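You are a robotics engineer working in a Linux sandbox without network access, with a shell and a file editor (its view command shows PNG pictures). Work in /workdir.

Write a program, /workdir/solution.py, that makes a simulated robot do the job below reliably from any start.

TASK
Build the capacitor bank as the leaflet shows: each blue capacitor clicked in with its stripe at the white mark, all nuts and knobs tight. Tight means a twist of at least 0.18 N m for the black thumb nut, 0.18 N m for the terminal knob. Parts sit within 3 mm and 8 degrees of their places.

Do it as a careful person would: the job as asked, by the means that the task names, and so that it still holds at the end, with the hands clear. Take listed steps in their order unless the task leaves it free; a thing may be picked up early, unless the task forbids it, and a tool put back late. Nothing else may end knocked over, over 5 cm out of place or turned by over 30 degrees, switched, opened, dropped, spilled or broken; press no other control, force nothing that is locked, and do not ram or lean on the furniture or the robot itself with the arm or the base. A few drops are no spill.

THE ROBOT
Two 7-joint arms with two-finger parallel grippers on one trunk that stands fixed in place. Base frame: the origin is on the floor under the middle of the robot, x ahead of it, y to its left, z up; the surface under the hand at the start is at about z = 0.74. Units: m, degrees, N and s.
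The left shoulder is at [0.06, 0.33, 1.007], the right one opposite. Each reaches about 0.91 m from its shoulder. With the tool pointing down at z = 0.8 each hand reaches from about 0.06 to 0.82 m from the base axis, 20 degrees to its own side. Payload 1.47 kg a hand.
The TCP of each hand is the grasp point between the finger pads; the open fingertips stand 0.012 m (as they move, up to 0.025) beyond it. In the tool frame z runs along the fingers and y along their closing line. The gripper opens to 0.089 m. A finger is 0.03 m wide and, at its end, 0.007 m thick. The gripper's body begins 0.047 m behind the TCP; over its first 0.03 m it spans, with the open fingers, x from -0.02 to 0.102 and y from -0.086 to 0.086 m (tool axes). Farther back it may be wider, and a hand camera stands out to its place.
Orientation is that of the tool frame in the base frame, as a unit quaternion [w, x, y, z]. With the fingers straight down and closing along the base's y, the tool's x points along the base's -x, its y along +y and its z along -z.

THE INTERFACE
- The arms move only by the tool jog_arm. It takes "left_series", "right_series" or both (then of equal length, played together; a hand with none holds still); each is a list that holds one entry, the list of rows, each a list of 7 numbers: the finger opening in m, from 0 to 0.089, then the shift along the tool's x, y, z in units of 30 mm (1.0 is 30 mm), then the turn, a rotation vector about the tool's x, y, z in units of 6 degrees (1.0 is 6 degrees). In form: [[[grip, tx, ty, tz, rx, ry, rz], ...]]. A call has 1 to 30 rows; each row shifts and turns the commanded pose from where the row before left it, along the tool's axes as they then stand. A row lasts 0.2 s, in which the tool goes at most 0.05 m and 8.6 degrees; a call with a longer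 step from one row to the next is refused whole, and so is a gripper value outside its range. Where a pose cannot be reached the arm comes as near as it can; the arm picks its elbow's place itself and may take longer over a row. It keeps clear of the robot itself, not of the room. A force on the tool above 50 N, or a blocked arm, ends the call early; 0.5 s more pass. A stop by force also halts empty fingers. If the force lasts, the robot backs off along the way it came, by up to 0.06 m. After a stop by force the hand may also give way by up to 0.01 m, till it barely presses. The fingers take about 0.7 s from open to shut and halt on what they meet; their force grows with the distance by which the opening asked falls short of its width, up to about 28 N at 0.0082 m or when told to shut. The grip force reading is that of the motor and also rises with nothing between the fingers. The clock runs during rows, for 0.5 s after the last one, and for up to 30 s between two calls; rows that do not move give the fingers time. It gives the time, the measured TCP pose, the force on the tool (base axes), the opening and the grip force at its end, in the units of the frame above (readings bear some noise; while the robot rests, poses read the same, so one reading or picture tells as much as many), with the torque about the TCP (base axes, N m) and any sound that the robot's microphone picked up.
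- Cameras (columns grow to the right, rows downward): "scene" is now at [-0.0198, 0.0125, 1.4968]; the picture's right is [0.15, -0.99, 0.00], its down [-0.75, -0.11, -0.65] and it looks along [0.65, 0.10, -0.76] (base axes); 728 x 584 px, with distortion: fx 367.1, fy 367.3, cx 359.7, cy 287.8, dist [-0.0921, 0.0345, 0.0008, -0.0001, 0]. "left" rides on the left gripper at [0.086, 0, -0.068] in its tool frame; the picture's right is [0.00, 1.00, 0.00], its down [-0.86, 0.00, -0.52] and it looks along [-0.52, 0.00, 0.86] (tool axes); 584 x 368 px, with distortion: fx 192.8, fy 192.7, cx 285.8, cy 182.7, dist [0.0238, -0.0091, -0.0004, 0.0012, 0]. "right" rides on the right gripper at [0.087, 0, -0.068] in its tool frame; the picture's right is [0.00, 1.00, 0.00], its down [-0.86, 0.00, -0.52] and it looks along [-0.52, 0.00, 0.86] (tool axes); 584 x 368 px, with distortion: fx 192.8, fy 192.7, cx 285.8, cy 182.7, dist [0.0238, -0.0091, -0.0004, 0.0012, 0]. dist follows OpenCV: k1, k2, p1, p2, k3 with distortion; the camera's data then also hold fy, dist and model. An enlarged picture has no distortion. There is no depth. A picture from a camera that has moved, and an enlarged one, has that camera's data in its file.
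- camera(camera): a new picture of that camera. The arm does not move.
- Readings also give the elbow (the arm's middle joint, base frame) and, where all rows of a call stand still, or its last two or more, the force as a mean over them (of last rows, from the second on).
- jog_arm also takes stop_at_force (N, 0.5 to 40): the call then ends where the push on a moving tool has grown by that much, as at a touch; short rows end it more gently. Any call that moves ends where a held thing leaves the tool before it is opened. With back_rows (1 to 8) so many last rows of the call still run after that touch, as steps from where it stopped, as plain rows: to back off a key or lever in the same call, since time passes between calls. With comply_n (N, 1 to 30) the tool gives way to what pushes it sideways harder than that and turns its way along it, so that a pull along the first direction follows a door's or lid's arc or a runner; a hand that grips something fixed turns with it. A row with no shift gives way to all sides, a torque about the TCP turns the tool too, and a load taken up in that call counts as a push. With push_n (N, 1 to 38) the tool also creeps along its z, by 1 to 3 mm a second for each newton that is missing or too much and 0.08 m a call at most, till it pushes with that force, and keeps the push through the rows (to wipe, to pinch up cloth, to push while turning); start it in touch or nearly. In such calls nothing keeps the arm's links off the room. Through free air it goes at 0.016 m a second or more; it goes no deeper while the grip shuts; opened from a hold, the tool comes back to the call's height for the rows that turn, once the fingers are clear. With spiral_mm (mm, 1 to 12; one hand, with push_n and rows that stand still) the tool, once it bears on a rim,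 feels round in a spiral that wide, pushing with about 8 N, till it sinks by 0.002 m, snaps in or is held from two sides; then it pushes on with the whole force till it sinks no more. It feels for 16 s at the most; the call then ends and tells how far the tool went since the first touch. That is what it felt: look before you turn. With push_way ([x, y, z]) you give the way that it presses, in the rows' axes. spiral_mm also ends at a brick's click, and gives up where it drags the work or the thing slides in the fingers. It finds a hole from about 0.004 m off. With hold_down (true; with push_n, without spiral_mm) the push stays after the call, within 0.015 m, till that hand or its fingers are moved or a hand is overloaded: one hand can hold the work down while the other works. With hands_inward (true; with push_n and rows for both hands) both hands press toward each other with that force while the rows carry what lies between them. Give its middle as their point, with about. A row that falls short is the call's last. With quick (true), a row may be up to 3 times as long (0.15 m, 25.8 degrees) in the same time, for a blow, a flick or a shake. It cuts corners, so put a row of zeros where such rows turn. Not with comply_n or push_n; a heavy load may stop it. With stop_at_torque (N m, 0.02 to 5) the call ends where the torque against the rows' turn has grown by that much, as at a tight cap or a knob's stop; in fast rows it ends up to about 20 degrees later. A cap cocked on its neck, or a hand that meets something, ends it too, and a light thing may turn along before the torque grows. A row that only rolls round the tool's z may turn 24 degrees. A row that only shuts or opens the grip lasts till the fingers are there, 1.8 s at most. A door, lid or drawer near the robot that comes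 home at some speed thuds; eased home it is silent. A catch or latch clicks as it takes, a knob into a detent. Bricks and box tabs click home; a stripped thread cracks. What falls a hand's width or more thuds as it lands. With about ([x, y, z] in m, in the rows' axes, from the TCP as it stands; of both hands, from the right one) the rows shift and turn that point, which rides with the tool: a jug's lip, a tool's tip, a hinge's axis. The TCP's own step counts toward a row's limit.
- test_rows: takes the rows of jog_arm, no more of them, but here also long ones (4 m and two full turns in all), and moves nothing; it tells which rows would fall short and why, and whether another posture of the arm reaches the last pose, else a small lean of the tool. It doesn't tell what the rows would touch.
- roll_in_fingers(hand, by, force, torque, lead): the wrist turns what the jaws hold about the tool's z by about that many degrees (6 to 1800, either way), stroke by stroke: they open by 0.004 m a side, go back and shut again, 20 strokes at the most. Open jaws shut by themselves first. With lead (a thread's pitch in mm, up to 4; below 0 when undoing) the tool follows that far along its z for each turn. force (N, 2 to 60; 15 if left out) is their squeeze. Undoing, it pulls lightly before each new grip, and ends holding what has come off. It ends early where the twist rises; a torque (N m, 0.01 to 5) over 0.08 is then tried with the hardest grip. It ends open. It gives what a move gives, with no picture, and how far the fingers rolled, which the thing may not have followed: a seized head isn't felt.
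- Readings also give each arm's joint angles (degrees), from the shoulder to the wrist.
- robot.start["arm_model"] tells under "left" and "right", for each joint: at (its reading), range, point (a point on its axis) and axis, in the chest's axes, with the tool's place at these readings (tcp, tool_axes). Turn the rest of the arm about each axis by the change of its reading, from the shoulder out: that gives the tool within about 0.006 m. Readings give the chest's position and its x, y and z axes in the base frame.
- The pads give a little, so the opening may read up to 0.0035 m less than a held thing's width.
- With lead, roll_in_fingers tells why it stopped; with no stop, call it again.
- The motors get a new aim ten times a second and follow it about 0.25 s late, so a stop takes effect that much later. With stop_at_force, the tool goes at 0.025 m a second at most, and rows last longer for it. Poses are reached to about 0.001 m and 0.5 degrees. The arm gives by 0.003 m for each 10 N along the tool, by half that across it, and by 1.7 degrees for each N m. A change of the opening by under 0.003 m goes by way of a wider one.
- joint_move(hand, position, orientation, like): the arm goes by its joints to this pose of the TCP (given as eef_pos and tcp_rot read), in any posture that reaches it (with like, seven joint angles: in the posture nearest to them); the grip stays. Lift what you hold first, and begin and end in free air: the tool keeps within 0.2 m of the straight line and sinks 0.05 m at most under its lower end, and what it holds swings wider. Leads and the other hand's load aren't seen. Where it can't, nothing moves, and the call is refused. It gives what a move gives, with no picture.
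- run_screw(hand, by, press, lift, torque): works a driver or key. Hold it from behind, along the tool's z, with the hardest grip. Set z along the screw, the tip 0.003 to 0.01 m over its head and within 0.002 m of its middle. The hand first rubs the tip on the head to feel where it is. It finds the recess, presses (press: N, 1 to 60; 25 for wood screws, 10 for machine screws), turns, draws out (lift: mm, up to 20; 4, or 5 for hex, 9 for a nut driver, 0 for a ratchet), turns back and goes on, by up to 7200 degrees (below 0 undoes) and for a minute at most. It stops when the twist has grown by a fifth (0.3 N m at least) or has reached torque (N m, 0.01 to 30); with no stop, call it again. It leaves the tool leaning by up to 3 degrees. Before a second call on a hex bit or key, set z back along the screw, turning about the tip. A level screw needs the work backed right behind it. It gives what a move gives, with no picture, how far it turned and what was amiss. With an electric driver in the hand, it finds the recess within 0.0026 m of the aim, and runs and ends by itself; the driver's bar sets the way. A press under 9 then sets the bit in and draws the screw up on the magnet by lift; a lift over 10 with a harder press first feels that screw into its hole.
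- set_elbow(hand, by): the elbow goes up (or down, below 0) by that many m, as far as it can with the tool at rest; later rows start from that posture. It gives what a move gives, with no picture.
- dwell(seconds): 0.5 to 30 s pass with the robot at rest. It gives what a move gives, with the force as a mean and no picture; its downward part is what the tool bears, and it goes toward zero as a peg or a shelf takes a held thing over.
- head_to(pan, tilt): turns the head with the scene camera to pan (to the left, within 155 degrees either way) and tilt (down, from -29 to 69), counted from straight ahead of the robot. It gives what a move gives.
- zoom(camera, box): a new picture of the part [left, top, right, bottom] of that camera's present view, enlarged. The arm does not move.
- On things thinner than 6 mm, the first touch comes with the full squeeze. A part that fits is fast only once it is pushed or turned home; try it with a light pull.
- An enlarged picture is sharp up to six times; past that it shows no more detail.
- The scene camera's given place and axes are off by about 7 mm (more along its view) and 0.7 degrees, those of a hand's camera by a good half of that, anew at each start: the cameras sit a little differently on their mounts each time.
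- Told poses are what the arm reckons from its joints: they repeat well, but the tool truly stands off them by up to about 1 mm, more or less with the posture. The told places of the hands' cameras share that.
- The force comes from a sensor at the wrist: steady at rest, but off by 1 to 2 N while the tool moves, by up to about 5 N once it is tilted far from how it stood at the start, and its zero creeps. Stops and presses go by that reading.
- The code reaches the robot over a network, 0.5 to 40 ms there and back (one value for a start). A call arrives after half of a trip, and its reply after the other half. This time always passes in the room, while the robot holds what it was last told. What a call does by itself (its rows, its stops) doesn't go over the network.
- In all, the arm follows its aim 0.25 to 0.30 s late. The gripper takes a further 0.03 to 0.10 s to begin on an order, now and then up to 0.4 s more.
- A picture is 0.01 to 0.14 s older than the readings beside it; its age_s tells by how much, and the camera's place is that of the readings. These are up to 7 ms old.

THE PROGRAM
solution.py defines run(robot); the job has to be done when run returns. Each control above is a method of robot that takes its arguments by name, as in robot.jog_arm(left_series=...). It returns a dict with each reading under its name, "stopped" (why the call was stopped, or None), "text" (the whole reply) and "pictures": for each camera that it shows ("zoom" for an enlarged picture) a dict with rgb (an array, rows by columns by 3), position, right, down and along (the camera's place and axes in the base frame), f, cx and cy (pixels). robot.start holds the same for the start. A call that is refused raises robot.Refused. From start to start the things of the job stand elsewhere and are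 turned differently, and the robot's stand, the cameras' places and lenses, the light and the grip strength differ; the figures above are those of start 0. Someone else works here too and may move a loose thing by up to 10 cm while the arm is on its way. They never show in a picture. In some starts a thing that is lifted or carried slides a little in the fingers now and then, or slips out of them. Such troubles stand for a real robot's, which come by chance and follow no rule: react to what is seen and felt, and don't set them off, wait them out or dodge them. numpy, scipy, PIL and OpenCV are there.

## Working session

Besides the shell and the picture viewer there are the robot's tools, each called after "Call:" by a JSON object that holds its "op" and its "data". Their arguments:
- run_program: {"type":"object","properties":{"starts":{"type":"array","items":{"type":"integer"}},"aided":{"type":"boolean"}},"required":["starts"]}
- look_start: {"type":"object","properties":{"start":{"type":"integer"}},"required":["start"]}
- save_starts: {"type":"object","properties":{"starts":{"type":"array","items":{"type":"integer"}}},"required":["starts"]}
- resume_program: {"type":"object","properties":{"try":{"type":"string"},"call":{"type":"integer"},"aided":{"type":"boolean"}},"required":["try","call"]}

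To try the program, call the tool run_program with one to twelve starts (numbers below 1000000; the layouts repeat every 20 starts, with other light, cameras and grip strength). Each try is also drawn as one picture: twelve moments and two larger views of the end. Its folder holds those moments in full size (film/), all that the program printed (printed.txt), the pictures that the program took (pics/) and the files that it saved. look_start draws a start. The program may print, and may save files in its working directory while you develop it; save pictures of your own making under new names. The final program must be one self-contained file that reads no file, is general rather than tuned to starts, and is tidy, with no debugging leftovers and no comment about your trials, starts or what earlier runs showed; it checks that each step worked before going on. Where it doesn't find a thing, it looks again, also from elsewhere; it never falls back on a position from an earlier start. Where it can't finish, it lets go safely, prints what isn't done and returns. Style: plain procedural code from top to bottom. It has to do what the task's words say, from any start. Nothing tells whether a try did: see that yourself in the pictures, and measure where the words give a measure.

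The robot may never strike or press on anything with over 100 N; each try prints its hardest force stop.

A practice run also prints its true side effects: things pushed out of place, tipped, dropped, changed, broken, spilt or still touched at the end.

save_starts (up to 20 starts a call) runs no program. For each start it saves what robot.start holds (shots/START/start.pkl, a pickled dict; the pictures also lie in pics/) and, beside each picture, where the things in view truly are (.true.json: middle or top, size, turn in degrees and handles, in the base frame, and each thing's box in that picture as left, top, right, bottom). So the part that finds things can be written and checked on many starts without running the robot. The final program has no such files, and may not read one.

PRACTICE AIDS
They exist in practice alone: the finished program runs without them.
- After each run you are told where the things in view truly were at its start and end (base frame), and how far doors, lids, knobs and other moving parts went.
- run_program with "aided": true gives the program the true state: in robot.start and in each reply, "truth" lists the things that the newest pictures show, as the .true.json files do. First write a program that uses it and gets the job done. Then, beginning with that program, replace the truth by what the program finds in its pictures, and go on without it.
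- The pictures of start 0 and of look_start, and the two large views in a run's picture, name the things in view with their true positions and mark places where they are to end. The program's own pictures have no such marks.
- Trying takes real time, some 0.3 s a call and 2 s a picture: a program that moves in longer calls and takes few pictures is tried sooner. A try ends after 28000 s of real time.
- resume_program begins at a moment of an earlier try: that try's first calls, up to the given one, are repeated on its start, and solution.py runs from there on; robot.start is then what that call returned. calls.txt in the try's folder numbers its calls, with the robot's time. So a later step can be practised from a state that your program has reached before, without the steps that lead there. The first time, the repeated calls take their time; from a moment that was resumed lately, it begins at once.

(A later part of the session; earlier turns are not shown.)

```bash
cd /workdir/dev; cat src/c_move.py src/d_look.py
```

```text
# ---------------------------------------------------------------- moving the arms

ARMS = {hand: {"grip": 89.0, "held": None, "exact": False, "parked": False} for hand in SHOULDER}
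PARK = {"left": tool_pose((200, 720, 280), 70), "right": tool_pose((200, -720, 280), -70)}
OVER_ALL = 92


class Setback(Exception):
    """A step went wrong, and what is on the bench has to be looked at again."""


def call(control, **arguments):
    reply = getattr(WORLD["robot"], control)(**arguments)
    WORLD["readings"].update(reply)
    WORLD["heard"] += [line for line in reply["text"].splitlines() if line.startswith("heard")]
    return reply


def told(hand):
    w, x, y, z = WORLD["readings"][hand + "_tcp_rot"]
    return frame(Rotation.from_quat([x, y, z, w]).as_matrix(), np.array(WORLD["readings"][hand + "_eef_pos"]) * 1000 - BENCH)


def opening(hand):
    return WORLD["readings"][hand + "_gripper_width"] * 1000


def raised(at, height):
    return pose(z=height) @ at


def wrist_of(hand, tools):
    """How far out the wrist is against the arm's length, and the angle of the last joint."""
    wrist = tools[..., :3, 3] - 247 * tools[..., :3, 2] - SHOULDER[hand]
    radius = norm(wrist[..., :2], axis=-1)
    forearm = np.stack([wrist[..., 0], wrist[..., 1], -0.27 * radius], -1)
    hinge = np.cross(tools[..., :3, 2], forearm)
    turn = np.degrees(np.arctan2(-(tools[..., :3, 0] * hinge).sum(-1), (tools[..., :3, 1] * hinge).sum(-1)))
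    return np.where(radius > 190, np.hypot(radius - 76, wrist[..., 2]) - 630, np.inf), turn


def reachable(hand, tools, lift=0, spare=0):
    """Whether the hand gets to these tool poses, and to the same ones lifted."""
    beyond, turn = wrist_of(hand, tools)
    return (np.maximum(beyond, wrist_of(hand, raised(tools, lift))[0]) < -spare) & (abs(turn) < 158)


@functools.cache
def hand_points(width, pitch):
    """Points on the hand's surface and along its rims, in the tool frame."""
    solids = hand_solids(width)
    points = [skin(solids[:2] + solids[3:], 2 * pitch)[:, :3], skin(solids[2:3], 25)[:, :3]]
    for outline, z0, z1, _ in solids:
        for start, end in zip(outline, np.roll(outline, -1, 0)):
            rim = np.linspace(start, end, int(norm(end - start) / pitch) + 1, endpoint=False)
            points += [np.c_[rim, np.full(len(rim), z)] for z in (z0, z1)]
    return np.vstack(points)


def headroom(tools, points, heights):
    """The least height of these tool points over what is under them."""
    world = placed(tools, points)
    return (world[..., 2] - height_at(heights, world)).min(-1)


def rows_to(start, path, grip, pace):
    rows = []
    for goal in path:
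        whole = step_of(inv(start) @ goal)
        count = int(max(norm(whole[:3]) / pace, norm(whole[3:]) / 8.4)) + 1
        shares = motion(np.outer(np.arange(count + 1) / count, whole))
        for before, after in zip(shares, shares[1:]):
            step = step_of(inv(before) @ after)
            rows.append([float(value) for value in (grip / 1000, *step[:3] / 30, *step[3:] / 6)])
        start = goal
    return rows


def glide(hand, path, grip=None, pace=48, **options):
    """Moves the tool through these poses and tells why it stopped, if it did."""
    arm = ARMS[hand]
    arm["grip"], arm["parked"] = arm["grip"] if grip is None else float(np.clip(grip, 0, 89)), False
    rows, arm["aim"] = rows_to(arm["aim"], path, arm["grip"], pace), path[-1]
    for first in range(0, len(rows), 30):
        stopped = call("jog_arm", **{hand + "_series": [rows[first:first + 30]]}, **options)["stopped"]
        if stopped:
            break
    if stopped or "push_n" in options:
        arm["aim"], arm["exact"] = told(hand), False
    held = arm["held"]
    if held and ("left the tool" in (stopped or "") or opening(hand) < held["width"] - 5):
        arm["held"], WORLD["lost at"] = None, told(hand)[:3, 3]
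        raise Setback(f"the {held['kind']} slipped out")
    return stopped


def settle(hand):
    """In free air, makes the arm's own aim the same as the one noted here."""
    arm = ARMS[hand]
    x, y, z, w = Rotation.from_matrix(arm["aim"][:3, :3]).as_quat()
    call("joint_move", hand=hand, position=((arm["aim"][:3, 3] + BENCH) / 1000).tolist(),
         orientation=[float(value) for value in (w, x, y, z)], like=WORLD["readings"][hand + "_joint angles"])
    arm["exact"] = True


def home_in(hand, goal):
    """Goes to a pose close by, then takes out the sideways error that the arm still tells."""
    glide(hand, [goal])
    miss = (goal - told(hand))[:2, 3]
    if 0.35 < norm(miss) < 4:
        glide(hand, [pose(*miss) @ goal])
    return pose(*(ARMS[hand]["aim"] - goal)[:2, 3])


def route(hand, start, goal, points, heights, slope):
    """Poses from over start to over goal that keep the tool's points above the heights, or None."""
    leans = [step_of(inv(tool_pose((0, 0, 0), heading_of(end))) @ end)[3:] for end in (start, goal)]
    turn, ends = wrap(heading_of(goal) - heading_of(start)), (start[:2, 3], goal[:2, 3])
    joint = WORLD["readings"][hand + "_joint angles"][6] * np.sign(SHOULDER[hand][1])
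    best = np.inf, None
    for pull, spin, timing in itertools.product((0, 0.2, 0.4), (turn, turn - np.copysign(360, turn)), range(4)):
        via = (1 - pull) * (ends[0] + ends[1]) / 2 + pull * SHOULDER[hand][:2]
        keys = [[(*via, 0.5)], [(*ends[0], 1), (*via, 1)], [(*via, 0), (*via, 1)], [(*via, 0), (*ends[1], 0)]][timing]
        keys = np.array([(*ends[0], 0), *keys, (*ends[1], 1)])
        swing = np.hypot(spin, norm(leans[1] - leans[0])) * 5.7
        lengths = np.maximum(norm(np.diff(keys[:, :2], axis=0), axis=1), swing * np.diff(keys[:, 2])) + 1e-6
        if lengths.sum() > best[0]:
            continue
        along = np.linspace(0, lengths.sum(), 4 * int(lengths.sum() / 44 + 1) + 1)
        x, y, share = (np.interp(along, np.r_[0, lengths.cumsum()], keys[:, k]) for k in range(3))
        zero = np.zeros((len(along), 3))
        tools = (motion(np.c_[x, y, zero, heading_of(start) + spin * share]) @ tool_pose((0, 0, 0), 0)
                 @ motion(np.c_[zero, leans[0] + np.outer(share, leans[1] - leans[0])]))
        turns = np.unwrap(wrist_of(hand, raised(tools, start[2, 3]))[1], period=360)
        turns += 360 * round((joint - turns[0]) / 360)
        if abs(turns).max() > max(166, abs(turns[0]) + 3):
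            continue
        need = -headroom(tools, points, heights)
        last = max(need[-1], goal[2, 3])
        need = np.max([np.pad(need, 3, "edge")[k:k + len(need)] for k in range(7)], axis=0)
        need[0], need[-1] = max(need[0], start[2, 3]), max(need[-1], last)
        need = np.minimum(np.maximum.accumulate(need), np.maximum.accumulate(need[::-1])[::-1])
        tools[:, 2, 3] = (need - slope * abs(along[:, None] - along)).max(1)
        cost = along[-1] + 4 * (tools[:, 2, 3].max() - max(start[2, 3], goal[2, 3]))
        if cost < best[0] and wrist_of(hand, tools)[0].max() < max(4, wrist_of(hand, start)[0]):
            best = cost, [*tools[::4], raised(goal, last - goal[2, 3])]
    return best[1]


def way_to(hand, start, goal, held=None, grip=89):
    """An empty hand goes over everything; a held part is carried as low as is safe."""
    heights = height_map(THINGS, 9)
    if held:
        points = np.vstack([hand_points(round(held["width"]), 12), placed(held["grasp"], SKIN[held["kind"]][:, :3])])
        return route(hand, start, goal, points, heights + 17, 1.0)
    return route(hand, start, goal, hand_points(round(grip), 12), np.maximum(heights + 12, OVER_ALL), 0.4)


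def rise(hand):
    """Lifts an empty hand straight out from among the things."""
    arm = ARMS[hand]
    lift = OVER_ALL - placed(arm["aim"], hand_points(round(arm["grip"]), 12))[:, 2].min()
    if lift > 1:
        glide(hand, [raised(arm["aim"], lift)])
    if not arm["exact"]:
        settle(hand)


def travel(hand, goal, grip=89):
    """Takes the hand to the goal, or to the lowest free place straight above it."""
    arm = ARMS[hand]
    if not arm["held"]:
        for other in ARMS:
            if other != hand and goal is not PARK[hand]:
                park(other)
        rise(hand)
    path = way_to(hand, arm["aim"], goal, arm["held"], grip)
    if path is None:
        raise Setback(f"the {hand} hand has no free way")
    first = path[:1] * 2 * bool(path[0][2, 3] > arm["aim"][2, 3] + 3)
    last = path[-1:] * bool(path[-2][2, 3] > path[-1][2, 3] + 0.01)
    stopped = glide(hand, first + path[1:-1] + last, None if arm["held"] else grip)
    miss = step_of(inv(arm["aim"]) @ told(hand))
    if stopped or norm(miss[:3]) > 12 or norm(miss[3:]) > 4:
        arm["aim"], arm["exact"] = told(hand), False
        raise Setback(f"the {hand} hand did not get through: {stopped}")
    if not arm["exact"] or norm(miss[:3]) > 2.5 or norm(miss[3:]) > 1.2:
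        settle(hand)


def park(hand):
    if not ARMS[hand]["parked"]:
        travel(hand, PARK[hand])
        ARMS[hand]["parked"] = True


def arm_agrees(hand, goals):
    """Asks the arm whether it can go on through these poses, by way of the ones between."""
    start, rows = ARMS[hand]["aim"], []
    for goal in goals:
        path = route(hand, start, goal, np.zeros((1, 3)), np.zeros(GRID_SHAPE, np.int16), 0.4)
        if path is None:
            return False
        for at in path[3:-1:3] + path[-1:]:
            step, start = step_of(inv(start) @ at), at
            rows.append([float(value) for value in (0.08, *step[:3] / 30, *step[3:] / 6)])
    try:
        return not any("fall short" in key for key in call("test_rows", **{hand + "_series": [rows]}))
    except WORLD["robot"].Refused:
        return False


# ---------------------------------------------------------------- looking

LENS = {}


def camera_of(picture):
    axes = np.column_stack([picture[axis] for axis in ("right", "down", "along")])
    return frame(axes, np.array(picture["position"]) * 1000 - BENCH)


def hand_view(hand):
    lens = LENS[hand]
    return {"pose": told(hand) @ lens["mount"] @ lens["fix"], "f": lens["f"], "centre": lens["centre"]}


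def look(hand, points=None, margin=8):
    """A view from a hand's camera, enlarged about these points if any are given."""
    size, held = LENS[hand]["size"], ARMS[hand]["held"]
    middle, half = size / 2, size / 2
    if points is not None:
        pixels, depth = project(hand_view(hand), points)
        half = size * np.clip(((np.ptp(pixels, axis=0) / 2 + margin * LENS[hand]["f"] / depth.min()) / size).max(), 0.1, 0.5)
        middle = np.clip((pixels.min(0) + pixels.max(0)) / 2, half, size - half)
    picture = call("zoom", camera=hand, box=[int(value) for value in (*(middle - half), *(middle + half))])["pictures"]["zoom"]
    cover = [placed(told(hand), corners(solid)) for solid in hand_solids(opening(hand))[3:]]
    cover.append(placed(told(hand), corners(block(-22, 25, -86, 86, -62, -47, "black"))))
    if held:
        cover += hulls_of([{"kind": held["kind"], "pose": told(hand) @ held["grasp"]}])
    return new_view(picture["rgb"], camera_of(picture) @ LENS[hand]["fix"], picture["f"], (picture["cx"], picture["cy"]), cover)


def scene_view():
    for hand in ARMS:
        park(hand)
    width, height = LENS["scene"]["size"]
    boxes = [[int(left * width), int(0.2 * height), int((left + 0.51) * width), int(0.71 * height)] for left in (0, 0.49)]
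    tiles = [call("zoom", camera="scene", box=box)["pictures"]["zoom"] for box in boxes]
    rgb, focal, centre = mosaic(tiles)
    return new_view(rgb, camera_of(tiles[0]) @ LENS["scene"]["fix"], focal, centre)


def nearest_hand(point):
    return min(ARMS, key=lambda hand: norm(point[:2] - SHOULDER[hand][:2]) + 40 * ARMS[hand]["parked"])


def bearing(hand, point):
    return direction(point - SHOULDER[hand])


def go_and_face(hand, point, heading=None, distance=195):
    """Takes the hand to where its camera sees the point from that far, as near that heading as it can."""
    heading = heading_of(ARMS[hand]["aim"]) if heading is None else heading
    options = []
    for turn, tilt, off_axis in itertools.product(range(-180, 180, 20), (0, 20, 40, -20), (25, 5, -8)):
        sight = distance * np.array([-np.sin(np.radians(off_axis)), 0, np.cos(np.radians(off_axis))])
        tool = tool_pose(point, heading + turn, tilt) @ pose(*-(LENS[hand]["mount"][:3, 3] + sight))
        options.append((abs(turn) + 1.2 * abs(tilt) + 25 - off_axis, raised(tool, max(0, OVER_ALL + 20 - tool[2, 3]))))
    heights = height_map(THINGS, 20)
    for _, tool in sorted(options, key=lambda option: option[0]):
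        if reachable(hand, tool, 10) and headroom(tool, hand_points(89, 12), heights) > 12:
            return travel(hand, tool)
    raise Setback(f"the {hand} camera can't get to see that place")


def set_board(at):
    WORLD["board"]["pose"] = pose(*at[:2, 3], 0, direction(at[:2, 0]))
    for thing in THINGS:
        if "seat" in thing:
            thing["pose"] = WORLD["board"]["pose"] @ thing["seat"]


def sight_board(view, search=True):
    """Measures the board anew, and tells whether this view showed it."""
    board = WORLD["board"]
    at, share, doubt = fit_edges("board", board["pose"], [view], height_map(THINGS), (3, 3, 0.7, 0.1, 0.1, 1.5))
    if share < 0.4 and search:
        maps = evidence(view, "board", [thing for thing in things_but(board) if "seat" not in thing])
        before = board["pose"]
        set_board(search_pose("board", [before] * 6, [view], [maps], (25, 25, 0, 0, 0, 8))[0])
        if sight_board(view, False):
            return True
        set_board(before)
    if share < 0.4 or doubt[:2].max() > 1:
        return False
    set_board(at)
    return True


def calibrate():
    """Finds how the hand cameras sit on their mounts, from views of the board all round."""
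    board, sightings = WORLD["board"], []
    for hand in ARMS:
        for turn in (-135, -45, 45, 135):
            centre = placed(board["pose"], [(0, 0, 20)])[0]
            go_and_face(hand, centre, bearing(hand, centre) + turn, 235)
            view = look(hand)
            rough, _ = search_pose("board", [board["pose"]] * 4, [view], [evidence(view, "board", [])], (15, 15, 0, 0, 0, 3))
            heights = height_map([{"kind": "board", "pose": rough}])
            at, share, _ = fit_edges("board", rough, [view], heights, (5, 5, 8, 1, 1, 2), windows=(5, 3, 2, 1, 0.6, 0.5))
            if share > 0.45:
                sightings.append((hand, view, at))
                set_board(at)
    if any(sum(seen == hand for seen, _, _ in sightings) < 2 for hand in ARMS):
        raise Setback("a hand camera did not find the board")
    marks = EDGES["board"][::12, :3]

    def misses(values):
        fixes = dict(zip(ARMS, motion(values[3:].reshape(2, 6))))
        truly = placed(pose(values[0], values[1], 0, values[2]), marks)
        out = [(project(dict(view, pose=view["pose"] @ fixes[hand]), truly)[0] - project(view, placed(at, marks))[0]).ravel()
               for hand, view, at in sightings]
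        return np.concatenate(out + [values[3:] / np.tile([5, 5, 5, 0.5, 0.5, 0.5], 2)])

    first = np.r_[board["pose"][:2, 3], direction(board["pose"][:2, 0]), np.zeros(12)]
    solved = least_squares(misses, first, loss="soft_l1")
    if np.percentile(abs(solved.fun), 90) > 1.5:
        raise Setback("the views of the board do not agree")
    set_board(pose(solved.x[0], solved.x[1], 0, solved.x[2]))
    for hand, fix in zip(ARMS, motion(solved.x[3:].reshape(2, 6))):
        LENS[hand]["fix"] = LENS[hand]["fix"] @ fix


def get_bearings():
    """Finds everything on the bench and sets the cameras right by the board."""
    for pan, tilt in ((0, 52), (0, 42), (20, 52), (-20, 52)):
        call("head_to", pan=pan, tilt=tilt)
        view = scene_view()
        if find_bench(view):
            break
    else:
        raise Setback("the board is not in sight")
    seen, _, _ = fit_edges("board", WORLD["board"]["pose"], [view], height_map(THINGS), (5, 5, 8, 0.6, 0.6, 2), windows=(5, 3, 2, 2))
    calibrate()
    measured = WORLD["board"]["pose"]
    correction = inv(view["pose"]) @ measured @ inv(seen) @ view["pose"]
    if norm(correction[:3, 3]) < 40:
        LENS["scene"]["fix"] = LENS["scene"]["fix"] @ correction
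    view = scene_view()
    find_bench(view)
    if norm((WORLD["board"]["pose"] - measured)[:2, 3]) < 10:
        set_board(measured)
    discover(view)
    recheck(view)


def survey():
    """Looks over the whole bench for what has moved or is missing."""
    view, board = scene_view(), WORLD["board"]
    maps = evidence(view, "board", loose())
    at, share = search_pose("board", [board["pose"]] * 12, [view], [maps], (45, 45, 0, 0, 0, 10), rounds=18)
    if share > 0.3 and norm((at - board["pose"])[:2, 3]) > 12:
        set_board(at)
    recheck(view)
    discover(view)


def all_there():
    return not any(missing(kind) for kind in STOCK)


def search_bench(thorough):
    """Looks for missing parts: where one was lost, from the head, then all round the board and over the bench."""
    def look_at(point, turn):
        hand = nearest_hand(point)
        go_and_face(hand, point, None if turn is None else bearing(hand, point) + turn, 230)
        view = look(hand)
        sight_board(view)
        recheck(view, 280)
        discover(view, 280)

    if "lost at" in WORLD:
        look_at(np.r_[WORLD.pop("lost at")[:2], 20], None)
    if not all_there():
        survey()
    board = WORLD["board"]["pose"]
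    stops = [(point, turn) for point in placed(board, [(-70, 0, 20), (70, 0, 20)]) for turn in (0, 120, -120)]
    if thorough:
        stops += [(np.array([x, y, 0.0]), 0) for y in range(-500, 501, 200) for x in (350, 550, 750)]
    for point, turn in stops:
        if not all_there() and room_to_edge(point) > 0:
            with contextlib.suppress(Setback):
                look_at(point, turn)


def corners_of(thing):
    return placed(thing["pose"], CORNERS[thing["kind"]])


def measure_upright(hand, thing, view):
    """Measures a part that should stand upright on the mat, and tells whether it does."""
    kind, others = thing["kind"], things_but(thing)
    maps = [evidence(view, kind, others)]
    at, share = search_pose(kind, [thing["pose"]] * 3, [view], maps, (3, 3, 0, 0, 0, 60 if kind == "capacitor" else 4))
    other, _ = search_pose(kind, seeds_at(kind, middle_of(thing), False)[6:], [view], maps, (3, 3, 0, 6, 6, 15))
    totals, _ = agreement(kind, np.array([at, other]), [view], maps)
    if share < 0.5 or (kind != "strap" and lean_of(other) > 20 and totals[1] > 1.03 * totals[0]):
        return False
    at, share, _ = fit_edges(kind, at, [view], height_map(others), (2, 2, 0.01, 0.01, 0.01, 0.01 if kind in ROUND else 3))
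    thing["pose"] = pose(*at[:2, 3], 0, direction(at[:2, 0]))
    return share > 0.45 and (kind != "capacitor" or read_stripe(hand, thing, view))


def read_stripe(hand, thing, view):
    """Finds a capacitor's turn by the white sector on its top, from other sides too if the top glares."""
    for turn in (None, 0, 110, -110):
        if turn is not None:
            go_and_face(hand, middle_of(thing), bearing(hand, middle_of(thing)) + turn)
            view = look(hand, corners_of(thing))
        at = fit_edges("capacitor", thing["pose"], [view], height_map(things_but(thing)), (1, 1, 0.01, 0.01, 0.01, 0.01))[0]
        at, contrast = turned_to_stripe(view, at)
        if contrast > 0.15:
            thing["pose"] = turned_to_cross(view, at)
            return True
    return False


def measure_anyhow(hand, thing, view):
    """Measures a part that may lie in any way and on anything, from three sides. Tells whether it is there."""
    kind, others, views = thing["kind"], things_but(thing), [view]
    for turn in (110, -110):
        point = middle_of(thing)
        start = wrap(direction(views[0]["pose"][:2, 3] - point[:2]) - bearing(hand, point))
        go_and_face(hand, point, bearing(hand, point) + np.clip(wrap(start + turn), -150, 150))
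        views.append(look(hand, corners_of(thing), 30))
        maps = [evidence(view, kind, others) for view in views]
        thing["pose"], share = search_pose(kind, [thing["pose"]] * 4 + seeds_at(kind, point, False), views, maps, (8, 8, 12, 15, 15, 15), False, 20)
    rivals = [thing["pose"] @ pose(*MIDDLE[kind]) @ motion([0, 0, 0, flip, 0, 0]) @ pose(yaw=yaw) @ pose(*-MIDDLE[kind])
              for flip in (0, 180) for yaw in range(0, 360, 45)]
    at, share = search_pose(kind, rivals, views, maps, (2, 2, 2, 6, 6, 8), False, 20)
    if placed(at, CORNERS[kind])[:, 2].min() < 2.5:
        at, share = search_pose(kind, [at], views, maps, (1, 1, 0, 3, 3, 3))
    if kind == "strap" and lean_of(at) > 90:
        at = at @ motion([0, 0, 10, 180, 0, 0])
    thing["pose"] = at
    if lean_of(at) < 15:
        fine, fitting, _ = fit_edges(kind, at, views, height_map(others), (2, 2, 2, 4, 4, 0.01 if kind in ROUND else 3))
        if fitting > 0.4:
            flat = fine[2, 3] < 2 and lean_of(fine) < 4
            thing["pose"] = pose(*fine[:2, 3], 0, direction(fine[:2, 0])) if flat else fine
            if kind == "capacitor":
                read_stripe(hand, thing, views[-1])
    return share > 0.3


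def inspect(hand, thing, heading=None):
    """Goes over a loose part and measures it. Tells whether it is still there."""
    point = middle_of(thing)
    go_and_face(hand, point, heading)
    view = look(hand)
    sight_board(view, False)
    if recheck(view, 280):
        discover(view, 280)
    if any(other is thing for other in THINGS):
        view = look(hand, corners_of(thing), 20)
        if lean_of(thing["pose"]) < 10 and on_mat(thing) and measure_upright(hand, thing, view) or measure_anyhow(hand, thing, view):
            return True
    forget(thing)
    MIRAGES.append((thing["kind"], point))
    return False


def measure_held(hand):
    """Measures how the held part sits in the fingers, where it may have slid. Tells whether it could."""
    held, tool = ARMS[hand]["held"], told(hand)
    kind, at = held["kind"], told(hand) @ held["grasp"]
    view = look(hand, np.vstack([placed(raised(at, slide), CORNERS[kind]) for slide in (0, -12)]), 3)
    view["open"][:] = 1
    doubt = (1.5, 1, 3, 0.2, 1.5, 0.01 if kind in ROUND else 1.5)
    flat, best = np.zeros(GRID_SHAPE, np.int16), (None, 0, None)
    for pitch, slide in itertools.product((0, 5, -5), (0, 3, 6, 9, 12, 15, 18, -3)):
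        start = tool @ motion([0, 0, slide, 0, pitch, 0]) @ held["grasp"]
        best = max(best, fit_edges(kind, start, [view], flat, doubt, tool[:3, :3], (2, 1, 0.5, 0.3)), key=lambda fit: fit[1])
        if best[1] > 0.75 or (slide == -3 and best[1] > 0.5):
            break
    if best[1] < 0.35:
        return False
    held["grasp"] = inv(tool) @ (turned_to_cross(view, best[0]) if kind == "capacitor" else best[0])
    return True
```

```bash
cd /workdir/dev; cat src/e_work.py; cat mk.sh harness.py
```

```text
# ---------------------------------------------------------------- planning grasps

STEPS = ([("capacitor", pose(x, y, 14)) for x, y in CUPS] + [("strap", pose(0, 27, 64))]
         + [("nut", pose(x, 27, 74)) for x in (-92, 92)]
         + [("red bar", pose(-43, -67, 34, 180)), ("blue bar", pose(43, -67, 34)), ("snubber", pose(0, -67, 15)),
            ("red knob", pose(-43, -67, 39)), ("blue knob", pose(43, -67, 39))])

# How each kind is put in. The fingers take it this far along its x, with their tips this far above
# its underside, at this width. Its underside can first touch at "entry" and goes down to "rest".
BAR = {"along": 55, "tips": 1.6, "width": 21, "entry": 48.2, "rest": 34, "slack": 1.6, "force": 5}
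KNOB = {"along": 0, "tips": 7.5, "width": 26, "entry": 48.2, "rest": 45.8, "slack": 1.2, "force": 3, "rolling tips": 12.5}
FITTING = {
    "capacitor": {"along": 0, "tips": 12, "width": 35, "entry": 24, "rest": 14, "slack": 2.5, "force": 14},
    "strap": {"along": 0, "tips": 2, "width": 40, "entry": 82.5, "rest": 64, "slack": 2.5, "force": 5},
    "nut": {"along": 0, "tips": 2, "width": 26, "entry": 82.5, "rest": 79.6, "slack": 1.4, "force": 3, "rolling tips": 3},
    "snubber": {"along": 0, "tips": 10, "width": 26, "entry": 25.2, "rest": 15, "slack": 2.5, "force": 5},
    "red bar": BAR, "blue bar": BAR, "red knob": KNOB, "blue knob": KNOB,
}
TORQUE = 0.3


def patch(xs, ys, zs):
    return np.array(list(itertools.product(xs, ys, zs)), float)


# Other ways to hold a part: the axis to close along, the width, the points that the pads may bear
# on, how many of them they must, and the points that the fingers have to miss.
NOTHING = np.zeros((0, 3))
BAR_PINCHES = [(1, 21, np.vstack([patch(range(36, 70, 3), [0], [2]), patch([68], [0], range(5, 22, 3))]), 6, NOTHING),
               (0, 4.5, patch([67.7], range(-8, 9, 4), range(10, 33, 4)), 8, patch([67.7], range(-11, 12, 2), [0, 5])),
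               (2, 4, patch(range(4, 50, 5), range(-8, 9, 4), [2]), 10, patch([65, 70], range(-11, 12, 2), [2]))]
KNOB_PINCHES = [(1, 26, patch([0], [0], np.arange(10, 22, 1.5)), 4, NOTHING)]
PINCHES = {
    "capacitor": [(1, 35, patch([0], [0], range(3, 48, 3)), 4, NOTHING)],
    "strap": [(1, 40, patch(range(-12, 13, 6), [0], (3, 5, 7)), 10, NOTHING)],
    "nut": [(1, 26, patch([0], [0], np.arange(6, 14.1, 1)), 5, NOTHING)],
    "snubber": [(1, 26, patch(range(-12, 13, 6), [0], range(5, 32, 5)), 8, NOTHING),
                (0, 46, patch([0], range(-10, 11, 2), [*range(3, 21, 2), 27, 29, 31]), 5, patch([0], range(-9, 10, 2), [23.5])),
                (2, 34, patch(range(-12, 13, 6), range(-10, 11, 4), [17]), 8, NOTHING)],
    "red bar": BAR_PINCHES, "blue bar": BAR_PINCHES, "red knob": KNOB_PINCHES, "blue knob": KNOB_PINCHES,
}


def fitting_grip(kind, spin, tips="tips"):
    """The tool's pose on an upright part that is to be put in."""
    fitting = FITTING[kind]
    return tool_pose((fitting["along"], 0, fitting[tips] + tip_reach(fitting["width"])), spin)


def fitting_options(kind, seat):
    """The grips, the part's poses at rest that go with them, and their costs."""
    spins = range(0, 360, 20) if kind in THREADED else (0, 180, 12, -12, 168, -168, 24, -24) if kind in ROUND else (0, 180)
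    turns = range(0, 360, 30) if kind in THREADED else (0, 180) if kind in ("strap", "snubber") else (0,)
    rest = raised(seat, FITTING[kind]["rest"] - seat[2, 3])
    pairs = list(itertools.product(spins, turns))
    costs = [3 * abs((spin + 90) % 180 - 90) * (kind == "capacitor") + 60 * ("bar" in kind and spin == 0) for spin, _ in pairs]
    return (np.array([fitting_grip(kind, spin) for spin, _ in pairs]),
            np.array([rest @ pose(yaw=turn) for _, turn in pairs]), np.array(costs))


def direct_plan(thing, seat):
    """The hand, the grip and the rest on the board with which a part goes straight in, or None."""
    kind, width = thing["kind"], FITTING[thing["kind"]]["width"]
    if lean_of(thing["pose"]) > 8:
        return None
    grips, rests, costs = fitting_options(kind, seat)
    picks, places, options = thing["pose"] @ grips, WORLD["board"]["pose"] @ rests @ grips, []
    for hand in ARMS:
        turns = wrist_of(hand, picks)[1], wrist_of(hand, places)[1]
        total = costs + 0.5 * abs(turns[0] - turns[1]) + 0.3 * abs(turns[1]) + 0.1 * abs(turns[0]) + 25 * ARMS[hand]["parked"]
        options += [(total[k], hand, k) for k in np.flatnonzero(reachable(hand, picks, 80) & reachable(hand, places, 50))]
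    near, wide = height_map(things_but(thing), 1), height_map(things_but(thing), 3 if on_mat(thing) else 1)
    for _, hand, k in sorted(options):
        if (headroom(picks[k], hand_points(width + (14 if on_mat(thing) else 8), 4), wide) > 0.5
                and headroom(places[k], hand_points(width + 8, 4), near) > 0.5):
            return hand, grips[k], rests[k]
    return None


@functools.cache
def pinch_grips(kind, number):
    """All sound tool poses of a pinch, in the part's frame, with their costs."""
    axis, width, bearing_points, least, forbidden = PINCHES[kind][number]
    axes = np.eye(3)[:, [(axis + 2) % 3, axis, (axis + 1) % 3]]
    tip = tip_reach(width)
    turns = [motion([0, 0, 0, 0, angle, 0]) @ pose(yaw=flip) for angle in range(0, 360, 10) for flip in (0, 180)]
    shifts = [pose(x, 0, depth - tip) for x in range(-21, 22, 3) for depth in (*np.arange(-14, 15, 2), 18, 22, 27, 33)]
    grips = (frame(axes, bearing_points.mean(0)) @ np.array(turns)[:, None] @ np.array(shifts)).reshape(-1, 4, 4)
    on, off, whole = (placed(inv(grips), points) for points in (bearing_points, forbidden, SKIN[kind][::3, :3]))
    touching = (abs(on[..., 0]) < 13.5) & (on[..., 2] < tip - 1) & (on[..., 2] > tip - 37)
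    good = ((touching.sum(1) >= least) & (whole[..., 2].min(1) > -42)
            & ~((abs(off[..., 0]) < 17) & (off[..., 2] < tip + 2)).any(1))
    depth = np.where(touching, np.minimum(tip - on[..., 2], 15 - abs(on[..., 0])), 0).max(1)
    costs = 90 * least / np.clip(touching.sum(1), 1, 3 * least) + 4 * np.maximum(9 - depth, 0)
    return grips[good], costs[good]


def tilt_cost(tilts):
    return np.where((tilts > -36) & (tilts < 64), np.where(tilts < 0, -0.8, 0.5) * tilts, np.inf)


def shifting_options(thing):
    """Ways to take a part as it lies and to set it down as near upright as may be, the best first.

    Each is the hand, the width, the grip in the part's frame, and the tool's tilt and height at setting down.
    """
    kind, at, options = thing["kind"], thing["pose"], []
    level = direction(at[2, :2]) if lean_of(at) > 1 else 0
    spins = [pose(yaw=level + turn) for turn in range(0, 180, 15)] if kind in ROUND else [np.eye(4)]
    rests = {(0, 0, 1): 0, (0, 0, -1): 500}
    rests.update({(1, 0, 0): 250, (-1, 0, 0): 250} if kind in ROUND else {(0, 1, 0): 250, (0, -1, 0): 250})
    for (number, (axis, width, *_)), spin in itertools.product(enumerate(PINCHES[kind]), spins):
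        slant = abs(np.degrees(np.arcsin(np.clip((at @ spin)[2, axis], -1, 1))))
        if slant > 32:
            continue
        grips, costs = pinch_grips(kind, number)
        rim = np.vstack([corners(solid) for solid in hand_solids(width + 4)])
        picks = at @ spin @ grips
        costs = costs + 2 * slant + tilt_cost(np.degrees(np.arctan2(picks[:, 2, 0], -picks[:, 2, 2])))
        keep = np.isfinite(costs) & (picks[:, 2, :3] @ rim.T + picks[:, 2, 3:] > 0.8).all(1)
        grips, costs, picks = grips[keep], costs[keep], picks[keep]
        for up, rank in rests.items():
            if up[axis] or (up[2] < 0 and "bar" in kind):
                continue
            ups = np.array(up) @ grips[:, :3, :3]
            tilts = np.degrees(np.arctan2(ups[:, 0], -ups[:, 2]))
            heights = grips[:, :3, 3] @ up - (CORNERS[kind] @ up).min()
            for hand in ARMS:
                total = costs + rank + tilt_cost(tilts) + 0.15 * abs(wrist_of(hand, picks)[1]) + 40 * ARMS[hand]["parked"]
                good = np.isfinite(total) & ((ups @ rim.T).min(1) + heights > 1.5) & reachable(hand, picks, 85)
                options += [(total[k], hand, width, spin @ grips[k], tilts[k], heights[k]) for k in np.flatnonzero(good)]
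    return [option[1:] for option in sorted(options, key=lambda option: option[0])]


def free_places(hand, held, tilt, height, start, seat, reserved):
    """Tool poses that set the held part down on free mat, from where it is best taken on."""
    kind, heights = held["kind"], height_map(THINGS + reserved, 6)
    room = cv2.distanceTransform((heights == 0).astype(np.uint8), cv2.DIST_L2, 3)
    spots = [(x, y) for x in range(200, 760, 25) for y in range(-600, 601, 25) if room_to_edge((x, y)) > 45 + 0.4 * SIZE[kind]]
    tools = (np.array([pose(*spot) for spot in spots])[:, None]
             @ np.array([tool_pose((0, 0, height), heading, tilt) for heading in range(0, 360, 20)])).reshape(-1, 4, 4)
    tools = tools[reachable(hand, tools, 85, 10)]
    parts = tools @ held["grasp"]
    footprints = placed(parts, CORNERS[kind][::1 + 3 * (kind in ROUND)])
    gaps = np.minimum(height_at(room, footprints).min(1), height_at(room, parts[:, :3, 3]))
    beyond, turns = wrist_of(hand, tools)
    costs = (norm(tools[:, :2, 3] - start[:2, 3], axis=1) + 0.5 * abs(turns - wrist_of(hand, start)[1])
             + abs(turns) * abs(tilt) / 40 + 4 * np.maximum(55 - gaps, 0))
    if lean_of(parts[0]) > 10:
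        costs += 3 * np.maximum(beyond + 130, 0) + 3 * np.maximum(110 - gaps, 0) + 1.5 * abs(turns)
    elif seat is not None:
        grips, rests, _ = fitting_options(kind, seat)
        places, onward = WORLD["goal"] @ rests @ grips, np.zeros(len(tools), bool)
        for taker in ARMS:
            for grip in np.unique(grips[reachable(taker, places, 50)], axis=0)[::1 + 3 * (kind in THREADED)]:
                onward |= reachable(taker, parts @ grip, 80, 15)
        costs += 600 * ~onward + 0.5 * norm(parts[:, :2, 3] - places[0, :2, 3], axis=1)
    for k in np.argsort(costs + 1e4 * (gaps < 10))[:300]:
        if (gaps[k] >= 10 and headroom(tools[k], hand_points(round(held["width"]) + 16, 6), heights) > 0
                and not height_at(heights, placed(parts[k], SKIN[kind][:, :3])).any()
                and min(map(room_to_edge, footprints[k])) > 30):
            yield tools[k]


# ---------------------------------------------------------------- handling parts

def take(hand, thing, grip, width, spare):
    """Grips a part from straight above, with the fingers opened by spare beyond its width."""
    arm, pick = ARMS[hand], thing["pose"] @ grip
    travel(hand, pick, width + spare)
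    lowest = placed(pick, hand_points(round(width), 12))[:, 2].min()
    above = corners_of(thing)[:, 2].max() + 6 - lowest
    if on_mat(thing) and arm["aim"][2, 3] > pick[2, 3] + above:
        glide(hand, [raised(pick, above)])
    if glide(hand, [pick], stop_at_force=5) and told(hand)[2, 3] > pick[2, 3] + 2:
        raise Setback(f"a finger met something by the {thing['kind']}")
    glide(hand, [arm["aim"]], 0)
    if not width - 5 < opening(hand) < width + 4:
        glide(hand, [arm["aim"]], max(width, opening(hand)) + spare)
        raise Setback(f"the fingers did not get the {thing['kind']}")
    grasp = inv(told(hand)) @ thing["pose"]
    grasp[1] = inv(grip)[1]
    forget(thing)
    arm["held"] = {"kind": thing["kind"], "grasp": motion(step_of(grasp)), "width": width}


def let_go(hand, spare):
    arm = ARMS[hand]
    held, arm["held"] = arm["held"], None
    THINGS.append({"kind": held["kind"], "pose": told(hand) @ held["grasp"]})
    glide(hand, [arm["aim"]], held["width"] + spare)
    return THINGS[-1]


def set_down(hand, place):
    travel(hand, place)
    glide(hand, [raised(place, -3)], stop_at_force=2.5)
    thing = let_go(hand, 16)
    thing["pose"] = raised(thing["pose"], -corners_of(thing)[:, 2].min())
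    rise(hand)


def put_back(hand):
    """Sets down what the hand still holds, on the nearest free mat."""
    held, tool = ARMS[hand]["held"], ARMS[hand]["aim"]
    tilt = np.degrees(np.arctan2(tool[2, 0], -tool[2, 2]))
    height = -placed(tool_pose((0, 0, 0), 0, tilt) @ held["grasp"], CORNERS[held["kind"]])[:, 2].min()
    for place in itertools.islice(free_places(hand, held, tilt, height, tool, None, []), 10):
        if way_to(hand, tool, place, held):
            return set_down(hand, place)
    glide(hand, [raised(tool, height - tool[2, 3] - 3)], stop_at_force=2.5)
    let_go(hand, 8)


def shift(thing, seat, reserved=()):
    """Moves a measured part to free mat and turns it upright, or as near as one grip allows."""
    others, tried = things_but(thing), 0
    options = shifting_options(thing)
    for spare, margin in ((16, 3), (9, 1), (6, 0)):
        heights = height_map(others, margin)
        for hand, width, grip, tilt, height in options[:6000]:
            pick = thing["pose"] @ grip
            if headroom(pick, hand_points(round(width + spare), 4), heights) < 0.5:
                continue
            held = {"kind": thing["kind"], "grasp": inv(grip), "width": width}
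            forget(thing)
            places = list(itertools.islice(free_places(hand, held, tilt, height, pick, seat, list(reserved)), 3))
            places = [place for place in places if way_to(hand, pick, place, held)]
            THINGS.append(thing)
            for place in places[:2]:
                if arm_agrees(hand, [raised(pick, 60), pick, raised(place, 60), place]):
                    take(hand, thing, grip, width, spare)
                    return set_down(hand, place)
            tried += 1
            if tried > 25:
                break
    raise Setback(f"no grip frees the {thing['kind']}")


def underside(hand):
    return (told(hand) @ ARMS[hand]["held"]["grasp"])[2, 3]


def clicked():
    sounds = [sound for line in WORLD["heard"] for sound in line.replace(",", " ").split() if sound in ("snap", "pop")]
    return sounds[-1:] == ["snap"]


def put_in(hand, rest):
    """Carries the held part to its rest on the board and lowers it there. It stays in the fingers."""
    arm, held = ARMS[hand], ARMS[hand]["held"]
    kind, fitting = held["kind"], FITTING[held["kind"]]
    travel(hand, WORLD["board"]["pose"] @ rest @ inv(held["grasp"]))
    for attempt in range(4):
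        if not measure_held(hand):
            glide(hand, [arm["aim"]])
            raise Setback(f"the {kind} sits badly in the fingers")
        if not sight_board(look(hand)):
            raise Setback("the board is not where it was")
        goal = WORLD["board"]["pose"] @ rest @ inv(held["grasp"])
        if lean_of(goal) < 168 or norm((goal - arm["aim"])[:2, 3]) > 15:
            raise Setback(f"the {kind} or the board has shifted too far")
        entry = raised(goal, fitting["entry"] - fitting["rest"] + 3)
        if arm["aim"][2, 3] > entry[2, 3] + 25:
            glide(hand, [raised(goal, arm["aim"][2, 3] - goal[2, 3])])
        offset = home_in(hand, entry)
        WORLD["heard"].clear()
        glide(hand, [offset @ raised(goal, -2 - 0.3 * fitting["force"])], stop_at_force=fitting["force"])
< truncated lines 271-311 >
...if step is None:
            raise Setback(f"the {kind} is not on its stud")
        thing["pose"] = WORLD["board"]["pose"] @ raised(seat, step[2])
        if stopped and step[2] < 1.5:
            return thing
        home_in(hand, pose(*thing["pose"][:3, 3]) @ fitting_grip(kind, heading_of(arm["aim"]), "rolling tips"))
    raise Setback(f"the {kind} does not go tight")


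def fit_part(thing, plan, seat):
    """Takes a measured part, puts it in, and checks that it sits."""
    (hand, grip, rest), kind = plan, thing["kind"]
    take(hand, thing, grip, FITTING[kind]["width"], 14 if on_mat(thing) else 8)
    put_in(hand, rest)
    seat = raised(rest, seat[2, 3] - rest[2, 3])
    if kind in THREADED:
        screw_down(hand, seat)["seat"] = seat
        return rise(hand)
    thing = let_go(hand, 8)
    rise(hand)
    go_and_face(hand, middle_of(thing), distance=175)
    step = measure_seated(hand, thing, seat)
    if step is None or norm(step[:3]) > 2.5 or norm(step[3:]) > 6 or (kind == "capacitor" and not clicked()):
        raise Setback(f"the {kind} does not sit right")
    thing.update(seat=seat, pose=WORLD["board"]["pose"] @ seat)


# ---------------------------------------------------------------- bringing the board within reach

def open_steps():
    taken = [(thing["kind"], thing["seat"][:3, 3]) for thing in THINGS if "seat" in thing]
    return [(kind, seat) for kind, seat in STEPS if not any(kind == other and norm(seat[:3, 3] - at) < 1 for other, at in taken)]


def in_the_way(start, goal):
    """The loose parts that the board would meet on sliding from start to goal."""
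    rim = corners(SOLIDS["board"][0])
    swept = cv2.convexHull(np.vstack([placed(start, rim), placed(goal, rim)])[:, :2].astype(np.float32))
    if norm((goal - start)[:2, 3]) < 1:
        return []
    return [thing for thing in loose() if any(cv2.pointPolygonTest(swept, (float(x), float(y)), True) > -7
                                              for x, y, _ in placed(thing["pose"], SKIN[thing["kind"]][::4, :3]))]


def board_goal(spare):
    """The place for the board from which every open step can be done, for the least extra work."""
    now = WORLD["board"]["pose"]
    shifts = sorted(itertools.product(range(-180, 41, 10), range(-140, 141, 10)), key=norm)
    goals = np.array([pose(*shift) for shift in shifts]) @ now
    costs = norm(shifts, axis=1) + 2 * np.maximum(norm(shifts, axis=1) - 45, 0) + 20 * np.any(shifts, axis=1)
    leaflet = height_map([thing for thing in THINGS if thing["kind"] == "leaflet"], 8)
    sweep = np.array([[135 * np.cos(a), 135 * np.sin(a), -47] for a in np.arange(0, 6.28, 0.15)])
    for kind, seat in open_steps():
        grips, rests, _ = fitting_options(kind, seat)
        count = 12 if kind in THREADED else 4 if kind != "capacitor" else 2
        places = goals[:, None] @ (rests @ grips)[:count]
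        takers = {hand: reachable(hand, places, 50, spare).any(1) for hand in ARMS}
        direct = [takers[hand] for hand in ARMS for thing in loose(kind)
                  if norm(middle_of(thing)[:2] - SHOULDER[hand][:2]) < 685 or hand == nearest_hand(middle_of(thing))]
        costs += np.where(np.any(list(takers.values()), axis=0), 70 * ~np.any(direct, axis=0), np.inf)
        if kind in THREADED:
            costs[headroom(goals @ seat @ fitting_grip(kind, 0, "rolling tips"), sweep, leaflet) < 0] = np.inf
    rims = placed(goals, corners(SOLIDS["board"][0])[:4])
    costs[height_at(leaflet, rims).any(1) & np.any(shifts, axis=1)] = np.inf
    best = np.inf, now
    for k in np.argsort(costs):
        if costs[k] < best[0] and min(map(room_to_edge, rims[k])) > 15:
            best = min(best, (costs[k] + 70 * len(in_the_way(now, goals[k])), goals[k]), key=lambda option: option[0])
    return best[1]


def slide_board(goal):
    """Slides the board over the mat by an empty cup and its mark."""
    now, filled = WORLD["board"]["pose"], [tuple(thing["seat"][:2, 3]) for thing in THINGS if "seat" in thing]
    grips = [tool_pose((x, y - 2.3, 16 + tip_reach(47.6)), spin) for x, y in CUPS if (x, y) not in filled for spin in (0, 180)]
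    heights = height_map(things_but(WORLD["board"]), 2)
    options = [(3 * abs(grip[0, 3]) + abs(grip[1, 3]) + 0.1 * abs(wrist_of(hand, now @ grip)[1]), hand, grip)
               for hand in ARMS for grip in grips if reachable(hand, np.array([now, goal]) @ grip, 80).all()
               and headroom(np.array([now, goal]) @ grip, hand_points(58, 4), heights).min() > 0]
    if not options:
        raise Setback("the board is out of reach")
    _, hand, grip = min(options, key=lambda option: option[0])
    travel(hand, now @ grip, 58)
    if not sight_board(look(hand)):
        raise Setback("the board is not where it was")
    pick = WORLD["board"]["pose"] @ grip
    offset = home_in(hand, raised(pick, 12))
    if not glide(hand, [offset @ pick], stop_at_force=5):
        glide(hand, [ARMS[hand]["aim"]], 0)
        if abs(opening(hand) - 47) < 4:
            glide(hand, [offset @ goal @ grip], stop_at_force=18)
            set_board(told(hand) @ inv(grip))
    glide(hand, [ARMS[hand]["aim"]], 56)
    rise(hand)
    if not sight_board(look(hand)):
        raise Setback("the board is not where it was slid")


def place_board():
    """Slides the board to where the hands can work on it, if it isn't there; parts in its way are moved first."""
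    if np.allclose(board_goal(2), WORLD["board"]["pose"]):
        WORLD["goal"] = WORLD["board"]["pose"]
        return
    goal = WORLD["goal"] = board_goal(10)
    for _ in range(8):
        now = WORLD["board"]["pose"]
        blocking = in_the_way(now, goal)
        if not blocking:
            return slide_board(goal)
        if inspect(nearest_hand(middle_of(blocking[0])), blocking[0]) and any(thing is blocking[0] for thing in in_the_way(now, goal)):
            seat = next(seat for kind, seat in open_steps() if kind == blocking[0]["kind"])
            shift(blocking[0], seat, [{"kind": "board", "pose": at} for at in (goal, (now + goal) / 2)])
        if not all_there():
            raise Setback("a part has moved")
    raise Setback("the board's way is not free")


# ---------------------------------------------------------------- the job

def next_part(kind, seat):
    """The loose part to deal with next: one that lies on the board, else the nearest of the kind."""
    target = (WORLD["board"]["pose"] @ seat)[:3, 3]
    on_board = [thing for thing in loose() if over_board(middle_of(thing))]
    return min(on_board or loose(kind), key=lambda thing: norm(middle_of(thing) - target), default=None)


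def work_on(kind, seat):
    """Does one piece of work towards a step: looks for its part, moves or turns it, or puts it in."""
    thing = next_part(kind, seat)
    if thing is None:
        return search_bench(True)
    if thing["kind"] != kind:
        seat = next(seat for other, seat in open_steps() if other == thing["kind"])
    plan = direct_plan(thing, seat)
    hand, heading = (plan[0], heading_of(thing["pose"] @ plan[1])) if plan else (nearest_hand(middle_of(thing)), None)
    if not inspect(hand, thing, heading) or not all_there() and not WORLD["searched"]:
        return
    plan = direct_plan(thing, seat) if thing["kind"] == kind else None
    if plan:
        fit_part(thing, plan, seat)
    else:
        shift(thing, seat)


def free_hands():
    for hand, arm in ARMS.items():
        if arm["held"]:
            with contextlib.suppress(Setback):
                put_back(hand)
        if not arm["held"]:
            rise(hand)


def build():
    rounds, left = 0, len(STEPS)
    while open_steps():
        rounds, left = (0 if len(open_steps()) < left else rounds + 1), min(left, len(open_steps()))
        if rounds > 20:
            return
        try:
            free_hands()
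            if not all_there() and not WORLD["searched"]:
                search_bench(False)
            WORLD["searched"] = not all_there()
            if WORLD.get("goal") is None or norm((WORLD["goal"] - WORLD["board"]["pose"])[:2, 3]) > 8:
                place_board()
            work_on(*open_steps()[0])
        except (Setback, WORLD["robot"].Refused) as setback:
            print(f"Setback: {setback}")
            WORLD["searched"] = False


def run(robot):
    WORLD.update(robot=robot, readings=dict(robot.start), heard=[], searched=False)
    for name, picture in robot.start["pictures"].items():
        LENS[name] = {"fix": np.eye(4), "f": picture["f"], "centre": np.array([picture["cx"], picture["cy"]]),
                      "size": np.array(picture["rgb"].shape[1::-1])}
    for hand, arm in ARMS.items():
        arm["aim"] = told(hand)
        LENS[hand]["mount"] = inv(told(hand)) @ camera_of(robot.start["pictures"][hand])
    for _ in range(3):
        try:
            get_bearings()
        except (Setback, robot.Refused) as setback:
            print(f"Setback: {setback}")
        else:
            build()
            break
    with contextlib.suppress(Setback, robot.Refused):
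        free_hands()
        for hand in ARMS:
            park(hand)
    undone = [kind for kind, _ in open_steps()]
    print("Not done: " + ", ".join(undone) if undone else "The capacitor bank is built.")
#!/bin/bash
cd /workdir/dev; cat src/*.py > main.py; cat main.py "$@" > ../solution.py; python3 -m py_compile ../solution.py && python3 -m pyflakes main.py 2>/dev/null; true


# ================= development harness =================
import pickle, sys, traceback, copy, time as _time
_PICS=[]; _F=None; _G=globals(); _STAT={'drops':0}
def _t(): return WORLD['readings'].get('time_s')
def _p(T): return f"({T[0,3]:.1f},{T[1,3]:.1f},{T[2,3]:.1f}|{direction(T[:2,0]):.1f},{lean_of(T):.1f})"
def _log(s):
    _F.write(f"{_t():7.1f} #{len(_PICS):3d} {s}\n"); _F.flush()
def _fmt(a):
    if isinstance(a,np.ndarray): return _p(a) if a.shape==(4,4) else str(np.round(a,2).tolist()) if a.size<8 else '..'
    if isinstance(a,dict): return a['kind']+_p(a['pose']) if 'kind' in a and 'pose' in a else 'view' if 'rgb' in a else '{}'
    if isinstance(a,(tuple,list)): return '['+','.join(map(_fmt,a[:5]))+']'
    if isinstance(a,float): return f"{a:.2f}"
    return str(a)
_NAME={'board':'link board','strap':'hold-down strap','red bar':'sleeved bus bar','blue bar':'sleeved bus bar','snubber':'snubber capacitor','capacitor':'link capacitor','nut':'black thumb nut','red knob':'terminal knob','blue knob':'terminal knob'}
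def _truth(kind,at):
    m=placed(at,[MIDDLE[kind]])[0]; c=[t for t in WORLD['readings'].get('truth',[]) if t['name']==_NAME[kind]]
    if not c: return ''
    t=min(c,key=lambda t:norm(np.array(t['centre'])*1e3-BENCH-m)); d=m-(np.array(t['centre'])*1e3-BENCH)
    return f" TRUTH d={np.round(d,1).tolist()} dyaw={wrap(direction(at[:2,0])-t['yaw']):.1f} tilt={t['tilt']}"
def _trace(name,after=None,before=False):
    f=_G[name]
    def g(*a,**k):
        if before: _log(f"> {name} {' '.join(map(_fmt,a))}")
        c=_time.process_time(); r=f(*a,**k)
        _log(f"{name} {'' if before else ' '.join(map(_fmt,a))} -> {_fmt(r)} {after(r,*a) if after else ''} [{_time.process_time()-c:.1f}]")
        return r
    _G[name]=g
_new_view=new_view
def new_view(rgb,camera,focal,centre,cover=()):
    _PICS.append(dict(jpg=cv2.imencode('.jpg',np.ascontiguousarray(rgb),[1,96,cv2.IMWRITE_JPEG_SAMPLING_FACTOR,cv2.IMWRITE_JPEG_SAMPLING_FACTOR_444])[1],args=(camera,focal,centre,cover),things=copy.deepcopy(THINGS),arms=copy.deepcopy(ARMS),told={h:told(h) for h in ARMS},outline=WORLD.get('outline'),lens=copy.deepcopy(LENS),tag=sys._getframe(2).f_code.co_name,t=_t(),truth=WORLD['readings'].get('truth')))
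    return _new_view(rgb,camera,focal,centre,cover)
_call=call
def call(control,**a):
    try: r=_call(control,**a)
    except WORLD['robot'].Refused as e:
        _log(f"   REFUSED {control} {str(e)[:200]}"); raise
    h=a.get('hand') or ('left' if 'left_series' in a else 'right')
    heard=[l for l in r['text'].splitlines() if l.startswith('heard')]
    opt={k:v for k,v in a.items() if k in('stop_at_force','push_n','spiral_mm','by')}
    if control in('jog_arm','roll_in_fingers') and (opt or r['stopped'] or heard):
        ex={k:v for k,v in r.items() if not k.startswith(('left_','right_','chest','head','time','text','pict','truth','stopped'))}
        _log(f"   {control} {opt} at {_p(told(h))} F={r[h+'_force']} w={opening(h):.1f} {r['stopped'] or ''} {ex}")
    elif heard: _log(f"   {control} {heard}")
    if control=='test_rows' and any('fall short' in k for k in r): _log('   test_rows '+r['text'][:300].replace('\n',' '))
    return r
_fit=fit_edges
def fit_edges(kind,*a,**k):
    r=_fit(kind,*a,**k); _STAT['fit']=f"share {r[1]:.2f} doubt {np.round(r[2],2).tolist()}"
    _STAT['best']=max(_STAT.get('best',0),r[1]); return r
def _best(): return f"best {_STAT.pop('best',0):.2f}"
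_setback=Setback.__init__
def _sb(self,m): Exception.__init__(self,m); _log('SETBACK '+m)
Setback.__init__=_sb
_trace('calibrate',lambda r:str({h:np.round(step_of(LENS[h]['fix']),2).tolist() for h in ARMS})+_p(WORLD['board']['pose'])+_truth('board',WORLD['board']['pose']))
_trace('get_bearings',lambda r:str(np.round(step_of(LENS['scene']['fix']),2).tolist())+''.join('\n      '+_fmt(t)+(_truth(t['kind'],t['pose']) if t['kind']!='leaflet' else '') for t in THINGS))
_trace('sight_board',lambda r,*a:_p(WORLD['board']['pose'])+_STAT['fit']+_best()[:0])
_trace('inspect',lambda r,h,t,*a:_truth(t['kind'],t['pose'])+' '+_STAT['fit']+_best()[:0])
_trace('measure_anyhow')
_trace('measure_held',lambda r,h:str(np.round(step_of(inv(ARMS[h]['held']['grasp'])@np.diag([1,-1,-1,1.])),1).tolist())+_best()+_truth(ARMS[h]['held']['kind'],told(h)@ARMS[h]['held']['grasp']))
_trace('measure_seated',lambda r,*a:_best())
_trace('board_goal'); _trace('slide_board',before=True); _trace('survey',lambda r:str({k:missing(k) for k in STOCK if missing(k)}))
_trace('search_bench',lambda r,*a:str({k:missing(k) for k in STOCK if missing(k)}),True)
_trace('take',lambda r,h,*a:f"w={opening(h):.1f}"); _trace('set_down',before=True); _trace('shift',before=True); _trace('put_in',lambda r,h,*a:f"under {underside(h):.1f}"); _trace('work_on',before=True); _trace('arm_agrees')
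_home=home_in
def home_in(h,g):
    r=_home(h,g); _log(f"   home_in off {np.round(r[:2,3],2).tolist()} miss {np.round((g-told(h))[:3,3],2).tolist()}"); return r
_disc=discover
def discover(*a):
    n=len(THINGS); _disc(*a); _log('discover '+' '.join(_fmt(t) for t in THINGS[n:n+4]))
_rech=recheck
def recheck(*a):
    b=list(THINGS); r=_rech(*a)
    if r: _log('recheck lost '+' '.join(_fmt(t) for t in b if not any(t is o for o in THINGS)))
    return r
_run=run
def run(robot):
    global _F
    _F=open('log.txt','w'); WORLD['readings']=dict(robot.start)
    try: _run(robot)
    except BaseException: traceback.print_exc(file=sys.stdout)
    finally:
        _log('END'); print('sim',_t(),'pics',len(_PICS)); pickle.dump(_PICS,open('views.pkl','wb'))
```

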